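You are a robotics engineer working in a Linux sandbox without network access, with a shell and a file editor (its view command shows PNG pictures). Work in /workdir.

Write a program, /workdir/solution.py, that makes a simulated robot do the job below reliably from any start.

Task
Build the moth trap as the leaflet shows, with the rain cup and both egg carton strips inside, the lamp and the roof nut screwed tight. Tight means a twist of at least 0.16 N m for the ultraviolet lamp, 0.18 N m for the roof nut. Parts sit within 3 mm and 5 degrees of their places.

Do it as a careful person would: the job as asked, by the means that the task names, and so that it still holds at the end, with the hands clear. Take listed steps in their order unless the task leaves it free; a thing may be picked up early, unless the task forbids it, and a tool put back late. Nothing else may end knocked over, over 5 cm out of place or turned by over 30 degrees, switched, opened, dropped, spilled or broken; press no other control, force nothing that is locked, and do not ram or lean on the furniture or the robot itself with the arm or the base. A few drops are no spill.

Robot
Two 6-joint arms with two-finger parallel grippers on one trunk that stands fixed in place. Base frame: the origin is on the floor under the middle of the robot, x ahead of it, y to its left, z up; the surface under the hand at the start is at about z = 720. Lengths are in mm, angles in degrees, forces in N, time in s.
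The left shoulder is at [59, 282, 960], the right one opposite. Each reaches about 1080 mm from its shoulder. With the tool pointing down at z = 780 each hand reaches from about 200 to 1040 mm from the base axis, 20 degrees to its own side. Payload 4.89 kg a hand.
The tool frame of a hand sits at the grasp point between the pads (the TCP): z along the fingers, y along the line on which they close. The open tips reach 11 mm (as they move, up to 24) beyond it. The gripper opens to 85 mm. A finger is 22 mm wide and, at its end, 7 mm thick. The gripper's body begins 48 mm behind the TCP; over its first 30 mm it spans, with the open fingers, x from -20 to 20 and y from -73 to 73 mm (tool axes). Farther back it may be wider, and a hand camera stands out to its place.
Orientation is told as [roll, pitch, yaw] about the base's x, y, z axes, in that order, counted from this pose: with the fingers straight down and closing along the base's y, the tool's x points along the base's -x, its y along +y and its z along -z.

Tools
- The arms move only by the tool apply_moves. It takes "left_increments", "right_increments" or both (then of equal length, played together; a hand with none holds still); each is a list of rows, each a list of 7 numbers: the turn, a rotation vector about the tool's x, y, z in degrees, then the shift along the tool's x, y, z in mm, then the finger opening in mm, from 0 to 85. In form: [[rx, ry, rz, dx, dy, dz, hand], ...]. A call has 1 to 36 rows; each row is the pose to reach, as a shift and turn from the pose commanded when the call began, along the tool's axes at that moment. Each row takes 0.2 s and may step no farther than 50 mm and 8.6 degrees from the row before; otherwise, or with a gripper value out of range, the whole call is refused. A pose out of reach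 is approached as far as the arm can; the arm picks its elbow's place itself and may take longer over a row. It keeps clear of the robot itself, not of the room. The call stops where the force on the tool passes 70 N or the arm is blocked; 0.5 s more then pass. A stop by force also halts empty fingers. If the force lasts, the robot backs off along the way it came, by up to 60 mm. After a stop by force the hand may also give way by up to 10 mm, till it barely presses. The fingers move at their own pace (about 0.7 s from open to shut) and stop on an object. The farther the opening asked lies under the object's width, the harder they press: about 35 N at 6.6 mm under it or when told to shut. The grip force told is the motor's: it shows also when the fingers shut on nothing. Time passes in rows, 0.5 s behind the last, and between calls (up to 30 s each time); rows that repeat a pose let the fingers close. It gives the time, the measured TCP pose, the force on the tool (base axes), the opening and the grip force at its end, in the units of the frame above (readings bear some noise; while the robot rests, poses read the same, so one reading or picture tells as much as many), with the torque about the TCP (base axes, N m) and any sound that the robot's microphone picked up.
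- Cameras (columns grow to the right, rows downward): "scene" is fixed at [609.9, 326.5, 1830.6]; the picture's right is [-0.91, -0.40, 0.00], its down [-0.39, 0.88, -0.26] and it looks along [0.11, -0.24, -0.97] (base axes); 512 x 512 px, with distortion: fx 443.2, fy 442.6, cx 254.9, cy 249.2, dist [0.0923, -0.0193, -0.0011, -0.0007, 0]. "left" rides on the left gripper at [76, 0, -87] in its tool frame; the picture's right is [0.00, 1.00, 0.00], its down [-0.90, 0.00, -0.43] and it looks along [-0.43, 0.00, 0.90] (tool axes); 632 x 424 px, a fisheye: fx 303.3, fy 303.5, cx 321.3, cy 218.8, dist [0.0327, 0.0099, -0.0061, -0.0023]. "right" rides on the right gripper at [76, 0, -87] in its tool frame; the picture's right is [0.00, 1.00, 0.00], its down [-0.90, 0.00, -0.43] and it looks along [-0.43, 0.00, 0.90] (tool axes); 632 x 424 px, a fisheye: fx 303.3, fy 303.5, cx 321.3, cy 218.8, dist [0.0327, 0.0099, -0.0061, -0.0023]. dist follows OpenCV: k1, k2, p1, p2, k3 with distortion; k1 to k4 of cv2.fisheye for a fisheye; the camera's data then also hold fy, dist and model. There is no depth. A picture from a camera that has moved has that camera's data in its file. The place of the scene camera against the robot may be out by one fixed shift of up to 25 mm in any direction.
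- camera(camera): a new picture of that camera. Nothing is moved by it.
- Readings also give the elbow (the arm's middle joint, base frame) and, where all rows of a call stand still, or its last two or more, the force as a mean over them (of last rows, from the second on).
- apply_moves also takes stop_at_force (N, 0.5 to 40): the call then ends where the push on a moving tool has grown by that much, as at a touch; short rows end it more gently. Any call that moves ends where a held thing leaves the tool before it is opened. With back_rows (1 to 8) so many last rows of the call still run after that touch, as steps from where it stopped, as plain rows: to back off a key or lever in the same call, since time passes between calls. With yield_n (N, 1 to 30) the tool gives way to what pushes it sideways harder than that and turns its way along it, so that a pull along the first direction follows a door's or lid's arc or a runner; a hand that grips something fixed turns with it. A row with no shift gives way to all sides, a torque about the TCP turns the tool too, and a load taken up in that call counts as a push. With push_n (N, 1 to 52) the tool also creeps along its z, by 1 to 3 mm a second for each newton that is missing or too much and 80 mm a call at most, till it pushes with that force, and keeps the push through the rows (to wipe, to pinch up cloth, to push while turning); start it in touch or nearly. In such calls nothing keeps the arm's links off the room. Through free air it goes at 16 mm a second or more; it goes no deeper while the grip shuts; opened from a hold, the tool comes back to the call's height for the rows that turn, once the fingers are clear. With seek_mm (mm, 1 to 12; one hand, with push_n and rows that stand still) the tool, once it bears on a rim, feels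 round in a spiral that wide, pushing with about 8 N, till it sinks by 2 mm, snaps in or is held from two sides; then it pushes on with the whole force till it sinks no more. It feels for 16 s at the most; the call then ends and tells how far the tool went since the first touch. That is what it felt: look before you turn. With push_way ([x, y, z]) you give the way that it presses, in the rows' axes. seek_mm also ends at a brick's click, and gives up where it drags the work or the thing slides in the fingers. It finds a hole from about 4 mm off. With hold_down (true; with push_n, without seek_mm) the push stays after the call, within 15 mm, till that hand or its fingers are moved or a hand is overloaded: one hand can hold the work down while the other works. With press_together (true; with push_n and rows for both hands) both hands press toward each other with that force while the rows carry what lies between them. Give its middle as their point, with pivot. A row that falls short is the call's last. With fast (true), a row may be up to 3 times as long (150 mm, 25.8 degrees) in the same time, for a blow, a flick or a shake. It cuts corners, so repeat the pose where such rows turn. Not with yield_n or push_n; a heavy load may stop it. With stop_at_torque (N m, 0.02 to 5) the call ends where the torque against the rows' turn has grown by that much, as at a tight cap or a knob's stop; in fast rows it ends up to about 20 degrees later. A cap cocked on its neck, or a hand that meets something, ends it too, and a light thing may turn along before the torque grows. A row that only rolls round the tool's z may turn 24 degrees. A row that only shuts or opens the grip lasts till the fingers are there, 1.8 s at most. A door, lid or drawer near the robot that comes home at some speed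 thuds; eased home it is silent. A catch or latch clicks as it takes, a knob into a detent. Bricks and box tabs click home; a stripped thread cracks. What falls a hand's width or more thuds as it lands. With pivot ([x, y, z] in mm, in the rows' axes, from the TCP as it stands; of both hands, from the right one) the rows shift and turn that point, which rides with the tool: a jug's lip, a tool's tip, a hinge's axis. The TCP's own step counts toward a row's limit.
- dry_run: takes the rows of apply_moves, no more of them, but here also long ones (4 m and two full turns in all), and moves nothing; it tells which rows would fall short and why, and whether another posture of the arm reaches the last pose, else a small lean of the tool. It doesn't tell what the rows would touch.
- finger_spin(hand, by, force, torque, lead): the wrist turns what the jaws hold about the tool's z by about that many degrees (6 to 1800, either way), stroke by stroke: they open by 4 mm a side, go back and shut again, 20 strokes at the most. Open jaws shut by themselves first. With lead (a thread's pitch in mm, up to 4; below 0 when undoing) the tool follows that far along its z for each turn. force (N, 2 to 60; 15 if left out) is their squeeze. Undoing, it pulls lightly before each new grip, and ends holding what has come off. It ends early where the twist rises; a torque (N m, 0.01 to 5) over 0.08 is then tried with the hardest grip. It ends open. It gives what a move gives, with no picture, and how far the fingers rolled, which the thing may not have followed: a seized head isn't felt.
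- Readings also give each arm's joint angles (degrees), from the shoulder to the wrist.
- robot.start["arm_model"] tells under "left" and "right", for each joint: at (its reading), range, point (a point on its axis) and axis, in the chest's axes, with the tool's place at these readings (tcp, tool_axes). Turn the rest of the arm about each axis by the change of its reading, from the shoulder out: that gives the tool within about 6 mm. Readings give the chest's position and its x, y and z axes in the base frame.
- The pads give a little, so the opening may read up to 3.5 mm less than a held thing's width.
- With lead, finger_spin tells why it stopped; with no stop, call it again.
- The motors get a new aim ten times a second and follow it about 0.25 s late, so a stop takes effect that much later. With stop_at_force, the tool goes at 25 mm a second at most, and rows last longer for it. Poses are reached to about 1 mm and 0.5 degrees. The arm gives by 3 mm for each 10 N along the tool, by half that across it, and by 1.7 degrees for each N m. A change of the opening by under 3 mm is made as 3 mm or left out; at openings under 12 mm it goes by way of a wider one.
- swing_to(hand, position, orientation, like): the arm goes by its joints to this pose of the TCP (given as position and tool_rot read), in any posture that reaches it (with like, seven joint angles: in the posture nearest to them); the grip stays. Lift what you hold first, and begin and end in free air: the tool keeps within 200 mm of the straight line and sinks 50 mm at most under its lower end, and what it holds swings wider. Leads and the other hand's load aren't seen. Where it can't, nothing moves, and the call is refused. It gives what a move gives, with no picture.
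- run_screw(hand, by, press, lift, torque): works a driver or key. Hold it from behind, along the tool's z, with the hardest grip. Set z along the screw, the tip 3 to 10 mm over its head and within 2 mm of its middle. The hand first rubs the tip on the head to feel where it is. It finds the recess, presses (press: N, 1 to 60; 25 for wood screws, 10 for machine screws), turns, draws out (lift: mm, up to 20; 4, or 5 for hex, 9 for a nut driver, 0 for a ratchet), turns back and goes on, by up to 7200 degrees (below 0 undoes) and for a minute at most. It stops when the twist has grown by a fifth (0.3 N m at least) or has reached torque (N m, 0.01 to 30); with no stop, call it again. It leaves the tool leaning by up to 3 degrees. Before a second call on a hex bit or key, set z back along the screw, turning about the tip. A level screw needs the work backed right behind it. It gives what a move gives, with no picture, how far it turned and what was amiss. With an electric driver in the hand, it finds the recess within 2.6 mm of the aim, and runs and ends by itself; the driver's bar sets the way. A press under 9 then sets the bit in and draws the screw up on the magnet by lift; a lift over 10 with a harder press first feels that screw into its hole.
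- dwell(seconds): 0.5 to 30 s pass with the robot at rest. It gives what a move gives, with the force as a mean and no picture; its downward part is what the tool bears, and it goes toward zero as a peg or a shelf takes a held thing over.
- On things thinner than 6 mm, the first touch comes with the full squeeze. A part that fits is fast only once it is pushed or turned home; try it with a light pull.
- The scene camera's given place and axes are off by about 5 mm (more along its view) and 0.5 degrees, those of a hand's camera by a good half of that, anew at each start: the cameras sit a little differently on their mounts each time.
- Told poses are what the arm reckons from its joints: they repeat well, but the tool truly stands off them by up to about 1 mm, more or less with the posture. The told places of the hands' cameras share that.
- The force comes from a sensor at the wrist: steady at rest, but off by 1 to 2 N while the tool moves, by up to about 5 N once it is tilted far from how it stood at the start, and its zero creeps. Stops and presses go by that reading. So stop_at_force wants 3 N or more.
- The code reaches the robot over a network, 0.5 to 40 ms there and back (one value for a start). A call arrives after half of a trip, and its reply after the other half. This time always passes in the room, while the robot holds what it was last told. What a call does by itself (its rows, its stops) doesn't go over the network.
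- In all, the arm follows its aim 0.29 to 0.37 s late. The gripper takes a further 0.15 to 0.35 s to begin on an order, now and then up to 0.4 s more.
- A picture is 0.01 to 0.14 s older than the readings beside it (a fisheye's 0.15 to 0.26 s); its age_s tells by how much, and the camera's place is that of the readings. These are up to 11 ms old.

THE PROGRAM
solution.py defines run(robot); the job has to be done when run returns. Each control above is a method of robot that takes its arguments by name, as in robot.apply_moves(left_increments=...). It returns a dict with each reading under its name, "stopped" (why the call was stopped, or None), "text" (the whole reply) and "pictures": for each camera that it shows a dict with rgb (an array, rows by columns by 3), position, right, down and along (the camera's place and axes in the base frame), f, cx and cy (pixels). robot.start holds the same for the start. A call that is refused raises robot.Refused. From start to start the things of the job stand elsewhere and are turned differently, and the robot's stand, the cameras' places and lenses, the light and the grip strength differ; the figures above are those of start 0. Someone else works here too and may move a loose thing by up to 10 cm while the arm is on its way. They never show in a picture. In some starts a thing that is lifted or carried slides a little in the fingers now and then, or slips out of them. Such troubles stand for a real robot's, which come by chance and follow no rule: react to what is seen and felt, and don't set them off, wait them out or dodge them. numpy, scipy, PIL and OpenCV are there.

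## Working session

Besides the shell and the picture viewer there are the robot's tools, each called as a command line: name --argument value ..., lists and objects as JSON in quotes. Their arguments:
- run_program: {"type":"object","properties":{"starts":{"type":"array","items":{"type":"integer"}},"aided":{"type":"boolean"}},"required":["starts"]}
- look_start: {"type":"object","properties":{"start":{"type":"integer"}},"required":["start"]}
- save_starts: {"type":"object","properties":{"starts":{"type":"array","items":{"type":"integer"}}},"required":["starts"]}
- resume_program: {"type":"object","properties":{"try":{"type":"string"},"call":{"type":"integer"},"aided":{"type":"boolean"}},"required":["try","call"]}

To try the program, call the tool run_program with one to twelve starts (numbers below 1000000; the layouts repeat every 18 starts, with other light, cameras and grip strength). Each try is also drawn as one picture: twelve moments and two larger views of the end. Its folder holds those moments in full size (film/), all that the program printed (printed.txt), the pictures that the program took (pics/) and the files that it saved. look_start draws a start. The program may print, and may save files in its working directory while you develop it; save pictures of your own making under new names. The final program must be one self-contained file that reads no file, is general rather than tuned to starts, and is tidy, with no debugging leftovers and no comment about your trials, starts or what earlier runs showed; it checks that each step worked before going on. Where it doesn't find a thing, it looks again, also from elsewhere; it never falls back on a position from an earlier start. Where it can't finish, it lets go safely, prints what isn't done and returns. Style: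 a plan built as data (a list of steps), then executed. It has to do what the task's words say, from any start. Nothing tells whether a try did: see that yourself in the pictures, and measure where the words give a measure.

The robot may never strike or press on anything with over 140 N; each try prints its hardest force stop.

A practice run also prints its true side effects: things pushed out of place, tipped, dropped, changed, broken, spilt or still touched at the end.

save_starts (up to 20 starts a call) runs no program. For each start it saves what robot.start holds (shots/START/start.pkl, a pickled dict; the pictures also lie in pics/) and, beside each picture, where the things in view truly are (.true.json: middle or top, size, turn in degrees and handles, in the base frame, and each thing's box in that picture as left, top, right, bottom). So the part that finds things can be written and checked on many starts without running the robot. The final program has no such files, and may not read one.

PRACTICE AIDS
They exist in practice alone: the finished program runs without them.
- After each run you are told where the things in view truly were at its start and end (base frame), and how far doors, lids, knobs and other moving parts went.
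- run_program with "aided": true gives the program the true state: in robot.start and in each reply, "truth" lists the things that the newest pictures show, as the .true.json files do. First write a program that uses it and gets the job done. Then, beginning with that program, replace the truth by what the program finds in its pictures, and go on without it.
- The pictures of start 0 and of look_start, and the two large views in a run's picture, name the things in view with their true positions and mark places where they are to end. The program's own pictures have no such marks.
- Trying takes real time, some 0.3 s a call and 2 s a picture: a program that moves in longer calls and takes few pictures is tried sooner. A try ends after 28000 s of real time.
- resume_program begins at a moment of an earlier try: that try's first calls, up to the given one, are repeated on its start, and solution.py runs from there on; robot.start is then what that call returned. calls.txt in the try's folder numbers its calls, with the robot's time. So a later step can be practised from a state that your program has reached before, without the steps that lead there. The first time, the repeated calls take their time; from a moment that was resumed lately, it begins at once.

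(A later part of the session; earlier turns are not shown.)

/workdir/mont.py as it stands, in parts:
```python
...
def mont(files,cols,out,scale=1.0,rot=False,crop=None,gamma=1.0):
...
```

```bash
cd /workdir && ls && ls src runs && cat src/p1_geometry.py
```

```text
body.py
dev.py
lib0.py
lib1.py
m2.py
m3.py
m4.py
m5.py
meas.py
mont.py
pics
runs
shots
solution.py
src
start0
t1.py
v
vis.py
runs:
002_start10
003_start10
004_start8
005_start10
006_start18
006_start19
006_start20
006_start21
006_start22
006_start23
006_start24
006_start25
006_start26

src:
p1_geometry.py
p2_vision.py
"""Builds the moth trap of the leaflet with two arms and their hand cameras.

The parts are found by colour and measured by fitting their edges in the pictures.  The
job is a list of steps (see make_plan); each step is checked, and tried again if it failed.
Lengths are in mm, angles in degrees, forces in N; poses are 4 x 4 matrices in the base frame.
"""
import math
from dataclasses import dataclass, field
from typing import Callable, Optional

import cv2
import numpy as np
from scipy.ndimage import gaussian_filter1d
from scipy.spatial.transform import Rotation


class Trouble(Exception):
    """Something did not go as it should; the step may be tried again."""


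# ---------------------------------------------------------------- poses

TOOL_DOWN = np.diag([-1.0, 1.0, -1.0, 1.0])


def shift(x=0.0, y=0.0, z=0.0):
    pose = np.eye(4)
    pose[:3, 3] = x, y, z
    return pose


def turn(x=0.0, y=0.0, z=0.0):
    """The turn by a rotation vector."""
    pose = np.eye(4)
    pose[:3, :3] = Rotation.from_rotvec([x, y, z], degrees=True).as_matrix()
    return pose


def nudge(six):
    return shift(*six[:3]) @ turn(*six[3:])


def six_of(pose):
    return np.r_[pose[:3, 3], Rotation.from_matrix(pose[:3, :3]).as_rotvec(degrees=True)]


def inverse(pose):
    back = np.eye(4)
    back[:3, :3] = pose[:3, :3].T
    back[:3, 3] = -pose[:3, :3].T @ pose[:3, 3]
    return back


def carried(pose, points):
    return points @ pose[:3, :3].T + pose[:3, 3]


def upright(x, y, z, yaw):
    return shift(x, y, z) @ turn(z=yaw)


def tool_pose(x, y, z, yaw, lean=0.0):
    """Fingers down and the camera looking towards yaw; lean tips the fingers that way too."""
    return upright(x, y, z, yaw) @ turn(y=-lean) @ TOOL_DOWN


def yaw_of(pose):
    """Heading of a part's x axis or of a tool, read from the y axis."""
    return math.degrees(math.atan2(-pose[0, 1], pose[1, 1]))


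def tilt_of(pose):
    return math.degrees(math.acos(min(1.0, abs(pose[2, 2]))))


def wrap(angle, period=360.0):
    return (angle + period / 2) % period - period / 2


def apart(a, b):
    """Level distance between two poses."""
    return math.hypot(*(a[:2, 3] - b[:2, 3]))


# ---------------------------------------------------------------- shapes of the parts

# An edge sample is a row: point, tangent, outward direction, cue.  A cue tells how the
# inside differs from the outside, as weights on log RGB of which any one may hold.
ANY, DARK, GREY, GREEN, YELLOW, RED, PURPLE = range(7)
_LIGHT, _COOL = np.full(3, 0.2), np.array([-1.0, 0.0, 1.0])
CUES = np.array([[_LIGHT, -_LIGHT, _COOL / 2, -_COOL / 2],
                 [-_LIGHT * 2] * 4,
                 [_COOL, _COOL, _LIGHT, _LIGHT],
                 [[-1, 1, 0]] * 4,
                 [[0.5, 0.5, -1]] * 4,
                 [[1, -1, 0]] * 4,
                 [[0, -1, 1]] * 4])


def segment(a, b, outward, cue, spacing=3.5):
    a, b = np.array(a, float), np.array(b, float)
    length = np.linalg.norm(b - a)
    count = max(2, round(length / spacing))
    along = (np.arange(count)[:, None] + 0.5) / count
    return np.c_[a + along * (b - a), np.tile(np.r_[(b - a) / length, outward, cue], (count, 1))]


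def circle(radius, z, cue):
    angle = np.linspace(0, 2 * np.pi, int(14 + 1.3 * radius), endpoint=False)
    c, s, zero = np.cos(angle), np.sin(angle), 0 * angle
    return np.c_[radius * c, radius * s, zero + z, -s, c, zero, c, s, zero, zero + cue]


def drum_sides(radius, z0, z1, eye, cue):
    """The two straight outlines of an upright cylinder."""
    distance = math.hypot(eye[0], eye[1])
    if distance < 1.6 * radius:
        return np.zeros((0, 10))
    middle, half = math.atan2(eye[1], eye[0]), math.acos(radius / distance)
    normals = [np.array([math.cos(a), math.sin(a), 0]) for a in (middle - half, middle + half)]
    return np.vstack([segment(radius * n + [0, 0, z0], radius * n + [0, 0, z1], n, cue, 2.5) for n in normals])


def drum_outline(radius, z0, z1, eye, cue):
    """The whole outline of an upright cylinder."""
    top, foot = circle(radius, z1, cue), circle(radius, z0, cue)
    facing = top[:, 6:8] @ eye[:2] > radius
    return np.vstack([top[facing != (eye[2] > z1)], foot[facing != (eye[2] < z0)],
                      drum_sides(radius, z0 + 1, z1 - 1, eye, cue) if z1 - z0 > 5 else top[:0]])


def block_outline(box, eye, cue, trim, foot=True):
    """The outline of a box (x0, x1, y0, y1, z0, z1), without the last bit at the corners."""
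    span = np.reshape(box, (3, 2)).astype(float)
    facing = np.c_[eye < span[:, 0], eye > span[:, 1]]
    edges = [np.zeros((0, 10))]
    for axis, u, v in ((0, 1, 2), (1, 0, 2), (2, 0, 1)):
        for i, j in ((0, 0), (0, 1), (1, 0), (1, 1)):
            if facing[u, i] == facing[v, j] or span[axis, 1] - span[axis, 0] < 3 * trim:
                continue
            if v == 2 and j == 0 and not foot:
                continue
            ends, outward = np.zeros((2, 3)), np.zeros(3)
            ends[:, axis], ends[:, u], ends[:, v] = span[axis] + [trim, -trim], span[u, i], span[v, j]
            outward[u], outward[v] = 2 * i - 1, 2 * j - 1
            edges.append(segment(*ends, outward, cue))
    return np.vstack(edges)


def repeated(edges_of, eye, angles):
    """The edges of one sector of a part, turned to each of the angles."""
    out = []
    for angle in angles:
        spin = turn(z=angle)[:3, :3]
        edges = np.vstack(edges_of(spin.T @ eye))
        out.append(np.c_[(edges[:, :9].reshape(-1, 3) @ spin.T).reshape(-1, 9), edges[:, 9]])
    return np.vstack(out)


def tub_edges(eye):
    return block_outline((-89.6, 89.6, -89.6, 89.6, 0, 74), eye, GREEN, 7)


def fence_edges(eye):
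    def half(_):
        long_sides = [segment((s * 16, y, 8), (s * 52, y, 8), (0, 1, 0), ANY) for s in (-1, 1) for y in (29.5, 70.5)]
        return long_sides + [segment((s * 57.5, 35, 8), (s * 57.5, 65, 8), (s, 0, 0), ANY) for s in (-1, 1)]
    return repeated(half, eye, (0, 180))


def lid_edges(eye):
    def quarter(e):
        edges = []
        for s in (-1, 1):
            edges.append(segment((78.7, s * 9, 30.3), (78.7, s * 75, 30.3), (-1, 0, 0), DARK, 4.5))
            if e[0] < 88:
                edges.append(segment((91, s * 9, 30.3), (91, s * 87, 30.3), (1, 0, 0), DARK, 6))
            if s * e[1] < 5:
                edges.append(segment((32, s * 5.4, 45), (70, s * 5.4, 45), (0, s, 0), DARK))
            elif s * e[1] > 9:
                edges.append(segment((32, s * 5.4, 21.3), (55, s * 5.4, 21.3), (0, s, 0), DARK))
        return edges
    hub = circle(16, 56, DARK)
    return np.vstack([repeated(quarter, eye, (0, 90, 180, 270)), hub[hub[:, 6:8] @ eye[:2] < 16],
                      circle(6.9, 56, DARK)])


def strip_edges(eye):
    def half(e):
        edges = []
        for x in (-36, 0, 36):
            if e[1] < 8:
                edges.append(segment((x - 6, 7.8, 40), (x + 6, 7.8, 40), (0, 1, 1), ANY, 2.5))
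            if e[0] < x + 8:
                edges.append(segment((x + 8.6, -6, 40), (x + 8.6, 6, 40), (1, 0, 1), ANY, 2.5))
        return edges or [np.zeros((0, 10))]
    return np.vstack([block_outline((-55, 55, -18, 18, 0, 9.5), eye, GREY, 3.5), repeated(half, eye, (0, 180))])


def cup_edges(eye):
    return np.vstack([drum_outline(17.9, 18, 34, eye, YELLOW), circle(14, 34, DARK), drum_sides(11.9, 2, 15, eye, YELLOW)])


def nut_edges(eye):
    return np.vstack([drum_outline(13.8, 6, 16, eye, RED), circle(3.2, 16, DARK)])


def roof_edges(eye):
    return np.vstack([drum_outline(80, 0, 3, eye, GREY), circle(17, 20, ANY), drum_sides(17, 6, 18, eye, ANY),
                      circle(3.2, 20, DARK)])


def lamp_edges(eye):
    return np.vstack([drum_sides(12.2, 30, 76, eye, PURPLE), circle(13.9, 92, ANY), circle(13.9, 78.5, ANY),
                      drum_sides(13.9, 80, 91, eye, ANY), circle(12.2, 27.7, ANY), drum_sides(13.9, 14, 26, eye, ANY),
                      drum_sides(2.8, 96, 119, eye, ANY)])


def vane_edges(eye):
    return block_outline((-28.5, 28.5, -1.55, 1.55, 0, 96), eye, GREY, 6, foot=False)


def pad_edges(_):
    """The pads of the open gripper, in the tool frame."""
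    edges = []
    for s in (-1, 1):
        edges += [segment((-10.5, s * 42.55, -20), (-10.5, s * 42.55, -1), (-1, 0, 0), DARK, 2),
                  segment((-7, s * 42.55, 10.2), (7, s * 42.55, 10.2), (0, 0, 1), DARK, 2),
                  segment((9, s * 43.7, 10.2), (9, s * 47.5, 10.2), (0, 0, 1), DARK, 1.2)]
    return np.vstack(edges)


@dataclass
class Shape:
    """A kind of part.  Its frame lies in the middle of its foot, with z up."""
    name: str
    edges: Callable
    solids: list                # boxes (x0, x1, y0, y1, z0, z1) and cylinders (radius, z0, z1)
    half: tuple = (0, 0)        # half its length and width; one number: its radius
    height: float = 0
    period: float = 0           # the turn after which it looks the same; 0: round
    colour: str = 'grey'
    level: float = 0            # the height at which that colour outlines it
    stands: float = 0           # how far over the table its foot is at first
    grip: tuple = (0, 0, 0)     # width at the grip, opening before it, height of the finger tips


def mirrored(*boxes):
    return [b for x0, x1, y0, y1, z0, z1 in boxes for b in (
        (x0, x1, y0, y1, z0, z1), (-x1, -x0, y0, y1, z0, z1), (y0, y1, x0, x1, z0, z1), (y0, y1, -x1, -x0, z0, z1))]


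TUB = Shape('tub', tub_edges, mirrored((86, 89, -89, 89, 0, 73.5)), (90, 90), 74, 90, 'green', 45, 0, (4, 26, 46))
LID = Shape('funnel lid', lid_edges, [(15.6, 21, 55.6)] + mirrored((20, 85, -5, 5, 22, 44.6), (80, 90.4, -90.4, 90.4, 27.5, 29.8)),
            (91, 91), 56, 90, 'grey', 28, 0, (32, 50, 36))
STRIP = Shape('egg carton strip', strip_edges,
              [(x - w, x + w, -w + 1, w - 1, 0, z) for x in (-36, 0, 36) for w, z in ((9, 39), (12, 24), (15, 14))],
              (55, 18), 40, 180, 'grey', 10, 0, (20, 25, 27))
CUP = Shape('rain cup', cup_edges, [(17.3, 18.5, 33.5)], (18,), 34, 0, 'yellow', 26, 0, (36, 54, 16))
NUT = Shape('roof nut', nut_edges, [(13.3, 6.5, 15.5)], (14,), 16, 0, 'red', 11, 0, (28, 46, 5))
ROOF = Shape('rain roof', roof_edges, [(79.4, 0.3, 2.6), (16.5, 2, 19.6)], (80,), 20, 0, 'grey', 2, 0, (34, 54, 6))
LAMP = Shape('ultraviolet lamp', lamp_edges, [(13.4, 12.5, 27.3), (11.7, 27, 79), (13.4, 79, 91.6), (2.3, 91, 122)],
             (14,), 122, 0, 'purple', 53, 12, (28, 46, 76))
VANE = Shape('vane', vane_edges, [(-28, 28, -1.2, 1.2, 0, 95.5)], (28.5, 1.5), 96, 180, 'grey', 70, 6, (3, 22, 70))
FENCES = Shape('fences', fence_edges, TUB.solids)
PADS = Shape('finger pads', pad_edges, [])


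@dataclass(eq=False)
class Part:
    shape: Shape
    pose: np.ndarray
    fitted: bool = False        # it sits in its place in the trap


def tip_reach(gap):
    """How far the finger tips reach beyond the TCP at this opening."""
    sine = 0.649 - (85 - gap) / 114.3
    return 10.5 + 57.15 * (math.sqrt(1 - sine * sine) - 0.761)


def gripper_solids(gap):
    half, tip = gap / 2, tip_reach(gap)
    solids = [(-22, 22, -78, 78, -120, -45)]
    for x, inner, outer, z0, z1 in ((12, half - 1, half + 13, tip - 40, tip + 1), (20, half - 6, 78, -60, tip - 36)):
        solids += [(-x, x, inner, outer, z0, z1), (-x, x, -outer, -inner, z0, z1)]
    return solids


def hidden(eye, points, pose, solids):
    """Which of the points these solids hide from the eye."""
    back = inverse(pose)
    eye = carried(back, eye)
    way = carried(back, points) - eye
    way[np.abs(way) < 1e-9] = 1e-9
    end = 1 - 0.6 / np.linalg.norm(way, axis=1)
    covered = np.zeros(len(points), bool)
    for solid in solids:
        if len(solid) == 6:
            t0, t1 = (np.array(solid[0::2]) - eye) / way, (np.array(solid[1::2]) - eye) / way
            enter, leave = np.minimum(t0, t1).max(1), np.maximum(t0, t1).min(1)
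        else:
            radius, z0, z1 = solid
            a, b = (way[:, :2] ** 2).sum(1), way[:, :2] @ eye[:2]
            root = np.sqrt(np.maximum(b * b - a * (eye[:2] @ eye[:2] - radius ** 2), 0))
            t0, t1 = (z0 - eye[2]) / way[:, 2], (z1 - eye[2]) / way[:, 2]
            enter = np.maximum((-b - root) / a, np.minimum(t0, t1))
            leave = np.minimum((-b + root) / a, np.maximum(t0, t1))
        covered |= (enter < leave) & (leave > 0) & (enter < end)
    return covered
```

```bash
cd /workdir && cat src/p2_vision.py && cat vis.py t1.py
```

```text
# ---------------------------------------------------------------- seeing

TABLE_GUESS = 720.0
FIELD = (450, 1200, -700, 800)      # the stretch of the base frame that is searched: x0, x1, y0, y1
CELL = 2.5                          # mm a pixel in the maps of the table
STANDING = np.array([30, 30, 0.4, 0.3, 0.3, 30])    # how freely a standing part may deviate in a fit
LOOSE = np.array([6, 6, 6, 6, 6, 6.0])              # the same for one that is held or may sit askew


class Lens:
    """What is known about a hand's camera: how it truly sits, and how the table looks in it."""

    def __init__(self):
        self.error = np.zeros(6)
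        self.table_colour = None
        self.mounts = []

    @property
    def mount(self):
        """The told pose of the camera in the tool frame, as a mean over all pictures."""
        return self.mounts[0] @ nudge(np.mean([six_of(inverse(self.mounts[0]) @ m) for m in self.mounts], axis=0))


class View:
    """A picture from a hand's camera."""

    def __init__(self, picture, lens, tool, gap):
        self.rgb = np.asarray(picture['rgb'], np.float32)
        self.focal = np.array([picture['f'], picture['fy']])
        self.centre = np.array([picture['cx'], picture['cy']])
        self.dist, self.lens, self.gap = picture['dist'], lens, gap
        told = shift(*picture['position'])
        told[:3, :3] = Rotation.from_matrix(np.c_[picture['right'], picture['down'], picture['along']]).as_matrix()
        lens.mounts.append(inverse(tool) @ told)
        self.tool = tool @ nudge(six_of(inverse(tool) @ told @ inverse(lens.mount)) / 2)
        self.told = self.tool @ lens.mount
        self._classes = None

    @property
    def pose(self):
        return self.told @ nudge(self.lens.error)

    def pixels(self, local):
        """Where points, given in the camera's frame, lie in the picture."""
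        radius = np.hypot(local[:, 0], local[:, 1]) + 1e-12
        angle = np.arctan2(radius, local[:, 2])
        bent = angle * np.polyval(np.r_[self.dist[::-1], 1], np.minimum(angle, 1.3) ** 2)
        return local[:, :2] * (bent / radius)[:, None] * self.focal + self.centre

    def project(self, points):
        return self.pixels(carried(inverse(self.pose), points))

    def shows(self, points, gripper=True):
        """Which points lie in the picture, clear of the gripper."""
        uv = self.project(points)
        inside = (uv > 6).all(1) & (uv < np.array(self.rgb.shape[1::-1]) - 7).all(1)
        inside &= np.linalg.norm((uv - self.centre) / self.focal, axis=1) < 1.05
        if gripper:
            inside &= ~hidden(self.pose[:3, 3], points, self.tool, gripper_solids(self.gap))
        return inside

    def tones(self):
        """Warmth, greenness and brightness of each pixel."""
        log = np.log(cv2.GaussianBlur(self.rgb, (0, 0), 1.0) + 4)
        return np.dstack([log[..., 0] - log[..., 2], log[..., 1] - (log[..., 0] + log[..., 2]) / 2, log.mean(2)])

    def colour(self, name):
        """A mask of the pixels that have this colour, judged against the table's."""
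        if self._classes is None:
            warm, green, bright = np.moveaxis(self.tones() - self.lens.table_colour, 2, 0)
            self._classes = {
                'table': (np.abs(warm) < 0.11) & (np.abs(green) < 0.05) & (bright > -1.1),
                'grey': (warm < -0.11) & (np.abs(green + 0.03) < 0.08),
                'green': (warm < -0.1) & (green > 0.07),
                'yellow': (warm > 0.3) & (green > 0.1),
                'red': (warm > 0.1) & (green < -0.16),
                'purple': (warm < -0.2) & (green < -0.16)}
        return self._classes[name].astype(np.float32)

    def from_above(self, z, area, *colours):
        """Maps of the level z (rows along x, columns along y): what is in view, then each colour."""
        step = 4 * CELL
        x, y = np.arange(area[0] + step / 2, area[1], step), np.arange(area[2] + step / 2, area[3], step)
        points = np.c_[np.repeat(x, len(y)), np.tile(y, len(x)), np.full(len(x) * len(y), z)]
        coarse = np.c_[self.project(points), self.shows(points)].reshape(len(x), len(y), 3).astype(np.float32)
        u, v, seen = cv2.split(cv2.resize(coarse, None, fx=4, fy=4, interpolation=cv2.INTER_LINEAR))
        seen = (seen > 0.9).astype(np.float32)
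        return [seen] + [seen * cv2.remap(self.colour(c), u, v, cv2.INTER_LINEAR) for c in colours]

    def edges_near(self, edges, pose, span):
        """For each edge sample: the best picture edge within span pixels, its normal and its strength."""
        points = carried(pose, edges[:, :3])
        uv = self.project(points)
        tangent = self.project(points + 0.1 * edges[:, 3:6] @ pose[:3, :3].T) - uv
        tangent /= np.linalg.norm(tangent, axis=1, keepdims=True) + 1e-12
        normal = np.c_[-tangent[:, 1], tangent[:, 0]]
        outward = self.project(points + 0.1 * edges[:, 6:9] @ pose[:3, :3].T) - uv
        normal *= np.where((outward * normal).sum(1) < 0, -1, 1)[:, None]
        steps = np.arange(-span - 3, span + 3.01, 0.5)
        profile = 0
        for side in (-1.5, -0.5, 0.5, 1.5):
            at = (uv[:, None] + steps[None, :, None] * normal[:, None] + side * tangent[:, None]).astype(np.float32)
            profile = profile + cv2.remap(self.rgb, at[..., 0], at[..., 1], cv2.INTER_LINEAR) / 4
        slope = np.linalg.norm(gaussian_filter1d(profile, 1.4, axis=1, order=1), axis=2)
        log_slope = gaussian_filter1d(np.log(profile + 12), 1.4, axis=1, order=1)
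        strength = np.einsum('nsc,nkc->nsk', -log_slope, CUES[edges[:, 9].astype(int)]).max(2)
        peak = (slope >= np.roll(slope, 1, 1)) & (slope >= np.roll(slope, -1, 1)) & (np.abs(steps) <= span)
        strength = np.where(peak, strength, 0)
        rows = np.arange(len(edges))
        best = (np.sqrt(np.maximum(strength, 0)) * np.exp(-0.7 * (steps / span) ** 2)).argmax(1).clip(1, len(steps) - 2)
        before, top, after = slope[rows, best - 1], slope[rows, best], slope[rows, best + 1]
        offset = steps[best] + (0.25 * (before - after) / np.minimum(before - 2 * top + after, -1e-6)).clip(-0.3, 0.3)
        return uv + offset[:, None] * normal, normal, strength[rows, best]


@dataclass
class Match:
    """The edge samples of one part that were paired with edges in one picture."""
    view: View
    points: np.ndarray
    found: np.ndarray
    normals: np.ndarray
    expected: int

    def misses(self, pose):
        """Pixels by which the samples miss their edges, for this pose of the part in the camera's frame."""
        return ((self.view.pixels(carried(pose, self.points)) - self.found) * self.normals).sum(1)

    def slopes(self, pose_at):
        """Misses, and how they change with the six numbers that pose_at takes."""
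        base = self.misses(pose_at(np.zeros(6)))
        return base, np.stack([(self.misses(pose_at(0.01 * e)) - base) / 0.01 for e in np.eye(6)], 1)


def match(view, shape, pose, span, others=()):
    """Pairs the edges of a part, as far as they are in view, with those in the picture."""
    eye = view.pose[:3, 3]
    edges = shape.edges(carried(inverse(pose), eye))
    points = carried(pose, edges[:, :3])
    seen = view.shows(points, shape is not PADS) & ~hidden(eye, points, pose, shape.solids)
    for other in others:
        if seen.any():
            seen &= ~hidden(eye, points, other.pose, other.shape.solids)
    edges = edges[seen]
    if not len(edges):
        return Match(view, edges[:, :3], edges[:, :2], edges[:, :2], 0)
    found, normals, strength = view.edges_near(edges, pose, span)
    clear = strength > 0.006
    return Match(view, edges[clear, :3], found[clear], normals[clear], len(edges))


def robust_step(misses, slopes, scale, prior, offset):
    """One Gauss-Newton step that discounts outliers; also gives the information matrix."""
    step = np.zeros(len(prior))
    for _ in range(6):
        weight = 1 / (1 + ((misses + slopes @ step) / scale) ** 2) ** 2
        information = slopes.T @ (slopes * weight[:, None]) + np.diag(prior ** -2.0)
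        step = -np.linalg.solve(information, slopes.T @ (weight * misses) + offset / prior ** 2)
    return step, information


@dataclass
class Fit:
    pose: np.ndarray
    support: float              # share of the edges in view that were found where they belong
    count: int                  # their number
    doubt: np.ndarray           # spread of the pose, in the part's axes

    @property
    def good(self):
        return self.support > 0.55 and self.count >= 16


def fit(views, shape, guess, freedom=STANDING, span=8, others=()):
    """The pose near the guess at which the part's edges lie on those in the pictures."""
    offset, information = np.zeros(6), np.diag(freedom ** -2.0)
    for width in [w for w in (16, 12, 8, 8, 5, 5, 3.5) if w <= span] + [2.5, 2.5]:
        pose = guess @ nudge(offset)
        matches = [match(view, shape, pose, width, others) for view in views]
        terms = [m.slopes(lambda d, m=m: inverse(m.view.pose) @ guess @ nudge(offset + d)) for m in matches]
        misses, slopes = np.concatenate([t[0] for t in terms]), np.vstack([t[1] for t in terms])
        step, information = robust_step(misses, slopes, width / 2, freedom, offset)
        offset = offset + step
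    count = int((np.abs(misses + slopes @ step) < 1.0).sum())
    return Fit(guess @ nudge(offset), count / max(1, sum(m.expected for m in matches)), count,
               np.sqrt(np.diag(np.linalg.inv(information))))


def outline_mask(shape, yaw, margin, size):
    """The part's outline from above, widened by a margin, on a map of size by size pixels."""
    axis = (np.arange(size) - size // 2) * CELL
    c, s = math.cos(math.radians(yaw)), math.sin(math.radians(yaw))
    along, across = c * axis[:, None] + s * axis, c * axis - s * axis[:, None]
    if len(shape.half) == 1:
        return (np.hypot(along, across) <= shape.half[0] + margin).astype(np.float32)
    return ((np.abs(along) <= shape.half[0] + margin) & (np.abs(across) <= shape.half[1] + margin)).astype(np.float32)


def candidates(views, shape, z, area, count):
    """Upright poses with the foot at z where the colours suggest such a part, best first."""
    maps = np.array([view.from_above(z + shape.level, area, 'table', shape.colour) for view in views])
    seen, coloured = maps[:, 0].sum(0), maps[:, 2].sum(0)
    filled = (1 - maps[:, 1].max(0)) * coloured / np.maximum(seen, 1)
    known = (seen > 0).astype(np.float32)
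    size = 2 * int((np.linalg.norm(shape.half) + 24) / CELL) + 1
    yaws = np.arange(0, shape.period, 7.5) if shape.period else [0.0]
    scores = []
    for yaw in yaws:
        core = outline_mask(shape, yaw, 1.0, size)
        ring = outline_mask(shape, yaw, 20, size) - outline_mask(shape, yaw, 8, size)
        inside, around = [cv2.filter2D(filled, -1, k) / np.maximum(cv2.filter2D(known, -1, k), 0.6 * k.sum())
                          for k in (core, ring)]
        scores.append(inside - around)
    best, which = np.max(scores, 0), np.argmax(scores, 0)
    poses = []
    while len(poses) < count and best.max() > 0.15:
        i, j = np.unravel_index(best.argmax(), best.shape)
        poses.append(upright(area[0] + (i + 0.5) * CELL, area[2] + (j + 0.5) * CELL, z, yaws[which[i, j]]))
        cv2.circle(best, (int(j), int(i)), int(max(22, 0.8 * max(shape.half)) / CELL), 0, -1)
    return poses


def best_views(views, shape, pose, count):
    """Those views that show the part whole and from near."""
    def merit(view):
        points = carried(pose, shape.edges(carried(inverse(pose), view.pose[:3, 3]))[:, :3])
        return view.shows(points).mean() ** 2 / np.linalg.norm(view.pose[:3, 3] - pose[:3, 3])
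    return sorted(views, key=merit, reverse=True)[:count]


def colour_share(views, shape, pose):
    """How much of the part's middle has its colour in these views."""
    length, width = shape.half[0], shape.half[-1]
    spots = [(a * length, b * width, shape.level) for a in (-0.6, -0.3, 0.3, 0.6) for b in (-0.6, -0.3, 0.3, 0.6)]
    points, shares = carried(pose, np.array(spots)), []
    for view in views:
        u, v = view.project(points)[view.shows(points)].round().astype(int).T
        shares.extend(view.colour(shape.colour)[v, u])
    return np.mean(shares) if shares else 0.0


def detect(views, shape, z, area=FIELD, count=1, others=()):
    """Fits of up to count such parts that stand with their feet at z, best first."""
    fits = []
    for guess in candidates(views, shape, z, area, 2 * count + 2):
        chosen = best_views(views, shape, guess, 2)
        found = fit(chosen, shape, guess, STANDING * [1, 1, 3, 1, 1, 1], 12, others)
        if found.good and colour_share(chosen, shape, found.pose) > 0.5:
            fits.append(found)
    kept = []
    for found in sorted(fits, key=lambda f: -f.support):
        if all(apart(found.pose, k.pose) > 25 for k in kept):
            kept.append(found)
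    return kept[:count]


def learn_table_colour(views):
    """The commonest warm tone at the table's level is the table's."""
    x, y = np.meshgrid(np.arange(620, 1050, 8.0), np.arange(-450, 550, 8.0))
    points = np.c_[x.ravel(), y.ravel(), np.full(x.size, TABLE_GUESS)]
    tones = []
    for view in views:
        u, v = view.project(points)[view.shows(points)].round().astype(int).T
        tones.append(view.tones()[v, u])
    tones = np.vstack(tones)
    tone = np.median(tones[tones[:, 0] > np.percentile(tones[:, 0], 35)], axis=0)
    views[0].lens.table_colour = np.median(tones[np.abs(tones[:, 0] - tone[0]) < 0.06], axis=0)


def calibrate(views, parts, table):
    """Works out how one hand's camera sits, from its own finger pads and from parts that it saw
    from several sides.  Gives the height of the table."""
    lens = views[0].lens
    prior = np.r_[4, 4, 4, 0.35, 0.35, 0.35, 0.5, 0.15, 0.5, 0.2, 0.2, 0.2, np.tile(STANDING, len(parts)), 3]
    state = np.r_[lens.error, np.zeros(len(prior) - 6)]
    feet = [upright(*p.pose[:2, 3], table + p.shape.stands, yaw_of(p.pose)) for p in parts]
    for width in (5, 3.5, 2.5, 2.5) if parts else (24, 16, 8, 5, 3.5, 2.5):
        misses, slopes = [], []
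        for view in views:
            anchors = [(PADS, view.tool)] + [(p.shape, shift(z=state[-1]) @ f) for p, f in zip(parts, feet)]
            for index, (shape, anchor) in enumerate(anchors, 1):
                own = slice(6 * index, 6 * index + 6)
                pose = anchor @ nudge(state[own])
                pairs = match(view, shape, pose, width, () if shape is PADS else [p for p in parts if p is not parts[index - 2]])
                if len(pairs.points) < 12:
                    continue
                block = np.zeros((len(pairs.points), len(state)))
                miss, block[:, :6] = pairs.slopes(lambda d: inverse(view.told @ nudge(state[:6] + d)) @ pose)
                block[:, own] = pairs.slopes(lambda d: inverse(view.pose) @ anchor @ nudge(state[own] + d))[1]
                block[:, -1] = 0 if shape is PADS else block[:, own][:, 2]
                misses.append(miss)
                slopes.append(block)
        if not misses:
            break
        state += robust_step(np.concatenate(misses), np.vstack(slopes), width / 2, prior, state)[0]
        lens.error = state[:6].copy()
    return table + state[-1]

exec(open('/workdir/src/p1_geometry.py').read()); exec(open('/workdir/src/p2_vision.py').read())
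import pickle, json, glob, time
np.set_printoptions(precision=2, suppress=True, linewidth=200)
def oldview(f, lens):
    r = pickle.load(open(f, 'rb')); tp, tR, side, w = r['tool']; T = np.eye(4); T[:3, :3] = tR; T[:3, 3] = tp
    return View(r['pictures'][side], lens, T, w)
def truth(s):
    T = {}
    for c in ('scene', 'left', 'right'):
        for t in json.load(open(f'/workdir/shots/{s%18}/pics/000_{c}.true.json'))['things']: T[(t['name'], tuple(t['centre']))] = t
    return list(T.values())
from vis import *
import sys
for s in map(int, sys.argv[1:]):
    t0 = time.time(); V = {}
    for a in 'LR':
        lens = Lens(); V[a] = [oldview(f'runs/006_start{s}/{a}{k}.pkl', lens) for k in range(3)]
        learn_table_colour(V[a]); calibrate(V[a], [], 720); print(a, 'pads', lens.error, end='  ')
    views = V['L'] + V['R']; parts = []; T = truth(s); print()
    for sh, n in ((TUB, 1), (LID, 1), (ROOF, 1), (CUP, 1), (NUT, 1), (LAMP, 1), (STRIP, 2), (VANE, 4)):
        fs = detect(views, sh, 720 + sh.stands, count=n, others=parts)
        if len(fs) < n: print('   MISSING', sh.name, n - len(fs))
        for f in fs:
            parts.append(Part(sh, f.pose))
            t = min((t for t in T if sh.name in t['name'] and 'rack' not in t['name']), key=lambda t: np.hypot(*(f.pose[:2, 3] - t['centre'][:2])))
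            print(f'   {sh.name[-5:]} {f.pose[:2,3]-t["centre"][:2]} {wrap(yaw_of(f.pose)-t["yaw"]-(90 if sh is VANE else 0),sh.period) if sh.period else 0:.1f} s{f.support:.2f}', end='')
    print()
    for a in 'LR':
        tb = calibrate(V[a], parts, 720); print('  ', a, V[a][0].lens.error, round(tb, 2), end='')
    print(' t', round(time.time() - t0, 1))
```

```bash
cd /workdir && cat lib0.py lib1.py body.py dev.py mont.py
```

```text
import math, pickle
import numpy as np
import cv2
from scipy.spatial.transform import Rotation as Rot

R0 = np.diag([-1.0, 1.0, -1.0])

def rot_of(rpy):
    return Rot.from_euler('xyz', rpy, degrees=True).as_matrix() @ R0

def rpy_of(R):
    return Rot.from_matrix(R @ R0).as_euler('xyz', degrees=True)

def down(yaw, pitch=0.0, roll=0.0):
    return rot_of([roll, pitch, yaw])

class Cam:
    def __init__(s, p):
        s.p = np.array(p['position'], float)
        R = np.array([p['right'], p['down'], p['along']], float)
        u, _, vt = np.linalg.svd(R)
        s.R = u @ vt
        s.K = np.array([[p['f'], 0, p['cx']], [0, p.get('fy', p['f']), p['cy']], [0, 0, 1.0]])
        s.d = np.array(p['dist'], float)
        s.fish = p['model'] == 'fisheye'
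        s.rgb = p.get('rgb')
    def project(s, P):
        P = np.asarray(P, float)
        c = (P.reshape(-1, 3) - s.p) @ s.R.T
        if s.fish:
            r = np.hypot(c[:, 0], c[:, 1]) + 1e-12
            t = np.arctan2(r, c[:, 2]); t2 = t * t
            td = t * (1 + t2 * (s.d[0] + t2 * (s.d[1] + t2 * (s.d[2] + t2 * s.d[3]))))
            x, y = c[:, 0] * td / r, c[:, 1] * td / r
        else:
            a, b = c[:, 0] / c[:, 2], c[:, 1] / c[:, 2]
            r2 = a * a + b * b
            k = 1 + r2 * (s.d[0] + r2 * (s.d[1] + r2 * s.d[4]))
            x = a * k + 2 * s.d[2] * a * b + s.d[3] * (r2 + 2 * a * a)
            y = b * k + s.d[2] * (r2 + 2 * b * b) + 2 * s.d[3] * a * b
        return np.stack([s.K[0, 0] * x + s.K[0, 2], s.K[1, 1] * y + s.K[1, 2]], -1).reshape(P.shape[:-1] + (2,))
    def rays(s, uv):
        uv = np.asarray(uv, float).reshape(-1, 1, 2)
        n = (cv2.fisheye.undistortPoints(uv, s.K, s.d) if s.fish else cv2.undistortPoints(uv, s.K, s.d)).reshape(-1, 2)
        d = np.c_[n, np.ones(len(n))] @ s.R
        return d / np.linalg.norm(d, axis=1, keepdims=True)
    def at_z(s, uv, z):
        d = s.rays(uv)
        return s.p + d * ((z - s.p[2]) / d[:, 2])[:, None]

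def wrap(a, period=360.0):
    return (a + period / 2) % period - period / 2

def joints(side, p, R):
    """(q1, elbow stretch, q7)"""
    s = 1.0 if side == 'left' else -1.0
    z = R[:, 2]
    W = np.asarray(p, float) - 242.0 * z - np.array([60.0, 420.0 * s, 960.0])
    d = math.hypot(W[0], W[1])
    a = math.atan2(W[1], W[0]) + s * math.asin(min(1, 138.0 / d))
    n = np.array([-math.sin(a), math.cos(a), 0.0])
    a5 = np.cross(z, n); a5 /= np.linalg.norm(a5)
    if a5 @ np.cross([0, 0, -1.0], n) < 0 and z[2] < 0: a5 = -a5
    V = W + s * 138.0 * n - 100.0 * a5
    roll = math.degrees(math.atan2(np.cross(a5, -R[:, 0]) @ -z, a5 @ -R[:, 0]))
    return math.degrees(a), np.linalg.norm(V), roll

class Logged:
    def __init__(s, robot):
        s._r = robot; s.start = robot.start; s.Refused = robot.Refused; s.n = 0; s.f = open('log.txt', 'w')
    def __getattr__(s, name):
        def call(**kw):
            s.n += 1
            short = {k: (f'{len(v)} rows, last {np.round(v[-1], 1).tolist()}' if k.endswith('increments') else v) for k, v in kw.items()}
            s.f.write(f'--- {s.n} {name} {short}\n'); s.f.flush()
            r = getattr(s._r, name)(**kw)
            side = kw.get('hand') or ('left' if 'left_increments' in kw else 'right')
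            other = 'right_' if side == 'left' else 'left_'
            keep = [l for l in r['text'].split('\n') if not l.startswith(('chest', other, side + '_elbow'))]
            s.f.write('    ' + '; '.join(keep).replace(side + '_', '') + '\n'); s.f.flush()
            return r
        return call

class Arm:
    def __init__(s, robot, side):
        s.robot, s.side = robot, side
        s.read(robot.start)
        s.p, s.R = s.mp, s.mR
        s.gap = 85.0
    def read(s, r):
        s.last = r
        s.mp = np.array(r[s.side + '_position'], float)
        s.mR = rot_of(r[s.side + '_tool_rot'])
        s.force = np.array(r[s.side + '_force']); s.width = r[s.side + '_finger_gap']
        return r
    def go(s, p=None, R=None, gap=None, step=45.0, turn=8.0, hold=0, **kw):
        p = s.p if p is None else np.array(p, float)
        R = s.R if R is None else R
        gap = s.gap if gap is None else gap
        assert joints(s.side, p, R)[1] < 816, ('reach', p, joints(s.side, p, R))
        while True:
            d = s.R.T @ (p - s.p)
            rv = Rot.from_matrix(s.R.T @ R).as_rotvec(degrees=True)
            n = max(1, math.ceil(np.linalg.norm(d) / step), math.ceil(np.linalg.norm(rv) / turn))
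            m = min(n, 36 - hold)
            rows = [list(rv * k / n) + list(d * k / n) + [gap] for k in range(1, m + 1)]
            rows += [rows[-1]] * hold
            rows = [[float(x) for x in r] for r in rows]
            r = s.read(s.robot.apply_moves(**{s.side + '_increments': rows}, **kw))
            s.gap = gap
            s.p = s.p + s.R @ (d * m / n)
            s.R = s.R @ Rot.from_rotvec(rv * m / n, degrees=True).as_matrix()
            if r['stopped'] or 'push_n' in kw or np.linalg.norm(s.p - s.mp) > 4:
                s.p, s.R = s.mp, s.mR
                return r
            if m == n:
                return r
    def snap(s, name=None):
        r = s.robot.camera(camera=s.side)
        if name:
            r['tool'] = (s.mp, s.mR, s.side, s.width)
            pickle.dump(r, open(name + '.pkl', 'wb'))
        return r

CAMP = np.array([76.0, 0, -87.0]); CAMD = np.array([-0.43, 0, 0.903])
def view_pose(target, R, dist):
    return np.array(target, float) - R @ (CAMP + CAMD * dist)

def run(robot):
    L, Rr = Arm(robot, 'left'), Arm(robot, 'right')
    for k, (pl, pr, yaw) in enumerate([((700, 330, 1030), (700, -280, 1030), 0), ((780, 330, 1010), (780, -280, 1010), 85), ((780, 330, 1010), (780, -280, 1010), -85)]):
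        L.go(pl, down(yaw, 8), hold=2); Rr.go(pr, down(-yaw, 8), hold=2)
        L.snap(f'L{k}'); Rr.snap(f'R{k}')
    L.go((450, 450, 1050), down(0)); Rr.go((450, -450, 1050), down(0), hold=2)
    pickle.dump(robot.camera(camera='scene'), open('S.pkl', 'wb'))
    pickle.dump(robot.start, open('start.pkl', 'wb'))
from lib0 import *
import json, glob, os
np.set_printoptions(precision=2, suppress=True, linewidth=200)
def cam(f):
    r = pickle.load(open(f, 'rb')); c = Cam(list(r['pictures'].values())[0]); c.tool = r.get('tool'); return c
def Rz(a):
    a = math.radians(a); return np.array([[math.cos(a), -math.sin(a), 0], [math.sin(a), math.cos(a), 0], [0, 0, 1]])
def plane_view(c, o, u, v, ur, vr, s=6, gamma=0.7, grid=10):
    """rectified picture of the plane o + a u + b v with a mm grid; v is up"""
    a = np.arange(ur[0], ur[1], 1 / s); b = np.arange(vr[1], vr[0], -1 / s)
    P = np.array(o, float) + a[None, :, None] * np.array(u, float) + b[:, None, None] * np.array(v, float)
    uv = c.project(P).astype(np.float32)
    im = cv2.remap(c.rgb[:, :, ::-1].copy(), uv[..., 0], uv[..., 1], cv2.INTER_CUBIC)
    im = (255 * (im / 255.) ** gamma).astype(np.uint8)
    ov = im.copy()
    for x in range(int(math.ceil(ur[0] / grid)) * grid, int(ur[1]), grid):
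        X = int(round((x - ur[0]) * s)); cv2.line(ov, (X, 0), (X, im.shape[0]), (0, 255, 255), 1)
    for y in range(int(math.ceil(vr[0] / grid)) * grid, int(vr[1]), grid):
        Y = int(round((vr[1] - y) * s)); cv2.line(ov, (0, Y), (im.shape[1], Y), (0, 255, 255), 1)
    im = cv2.addWeighted(im, 0.75, ov, 0.25, 0)
    for x in range(int(math.ceil(ur[0] / grid)) * grid, int(ur[1]), grid):
        cv2.putText(im, str(x), (int((x - ur[0]) * s) + 1, 10), 0, 0.35, (0, 0, 255), 1)
    for y in range(int(math.ceil(vr[0] / grid)) * grid, int(vr[1]), grid):
        cv2.putText(im, str(y), (0, int((vr[1] - y) * s) - 1), 0, 0.35, (0, 0, 255), 1)
    return im
def tile(ims, cols, out):
    rows = []
    for i in range(0, len(ims), cols):
        r = ims[i:i + cols]; h = max(x.shape[0] for x in r)
        rows.append(np.hstack([cv2.copyMakeBorder(x, 0, h - x.shape[0] + 2, 0, 2, 0) for x in r]))
    w = max(r.shape[1] for r in rows)
    cv2.imwrite(out, np.vstack([cv2.copyMakeBorder(r, 0, 0, 0, w - r.shape[1], 0) for r in rows]))
import sys, pickle, cv2, numpy as np, os
def load(f):
    if f.endswith('.pkl'):
        r=pickle.load(open(f,'rb')); p=list(r['pictures'].values())[0]
        return p['rgb'][:,:,::-1].copy()
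    return cv2.imread(f)
def mont(files,cols,out,scale=1.0,rot=False,crop=None,gamma=1.0):
    ims=[]
    for f in files:
        im=load(f)
        if crop: im=im[crop[1]:crop[3],crop[0]:crop[2]]
        if rot: im=im[::-1,::-1].copy()
        if gamma!=1: im=(255*(im/255.)**gamma).astype(np.uint8)
        im=cv2.resize(im,None,fx=scale,fy=scale,interpolation=cv2.INTER_CUBIC)
        cv2.putText(im,os.path.basename(f),(4,14),0,0.5,(0,255,255),1)
        ims.append(im)
    h=max(i.shape[0] for i in ims); w=max(i.shape[1] for i in ims)
    ims=[cv2.copyMakeBorder(i,0,h-i.shape[0],0,w-i.shape[1],0) for i in ims]
    while len(ims)%cols: ims.append(np.zeros_like(ims[0]))
    cv2.imwrite(out,np.vstack([np.hstack(ims[i:i+cols]) for i in range(0,len(ims),cols)]))
```

View /workdir/start0/pics/000_scene.png

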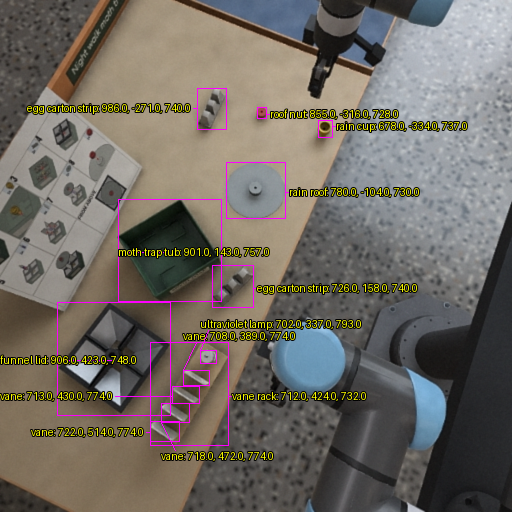

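```bash
cd /workdir && python -c "
from mont import *
mont([f'runs/006_start19/{a}{k}.pkl' for a in 'LR' for k in range(3)],3,'v/m.png',0.8)
" && python t1.py 19 20
```

```text
L pads [ 3.27  1.58  0.43 -0.01  0.03  0.01]  R pads [ 2.02  0.68 -1.74  0.03 -0.    0.01]  
   tub [9.91 0.68] -0.2 s0.59   l lid [ 0.98 -0.87] -0.4 s0.56    roof [-0.31  0.69] 0.0 s0.86   n cup [-0.43 -1.89] 0.0 s0.88   f nut [-0.47 -1.72] 0.0 s1.00    lamp [-1.12  1.11] 0.0 s0.84   MISSING egg carton strip 1
   strip [214.26 990.72] 74.3 s0.97   MISSING vane 2
   vane [-0.81 -1.44] -0.7 s0.91   vane [-0.64 -1.56] -0.8 s0.73
   L [ 3.54  0.86  0.64 -0.34 -0.1  -0.32] 720.41   R [ 3.01  0.79 -1.63 -0.05 -0.25  0.45] 719.69 t 7.2
L pads [-0.56  0.28  3.42  0.12  0.05  0.06]  R pads [ 5.39  1.3  -3.31 -0.08  0.23 -0.08]  
   tub [1.59 1.12] 0.2 s0.93   l lid [-0.1   1.26] 0.1 s0.90    roof [0.05 0.62] 0.0 s0.74   n cup [-1.87 -1.3 ] 0.0 s0.92   f nut [ 2.27 -0.91] 0.0 s0.73   MISSING ultraviolet lamp 1
   MISSING egg carton strip 2
   MISSING vane 1
   vane [-0.17  1.44] -0.3 s0.99   vane [0.36 0.99] 0.2 s0.94   vane [-7.07 -1.62] -0.2 s0.76
   L [-0.42 -0.32  3.43 -0.07  0.04 -0.12] 719.63   R [ 4.94  1.19 -3.1  -0.3   0.42 -0.22] 719.42 t 6.7
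```

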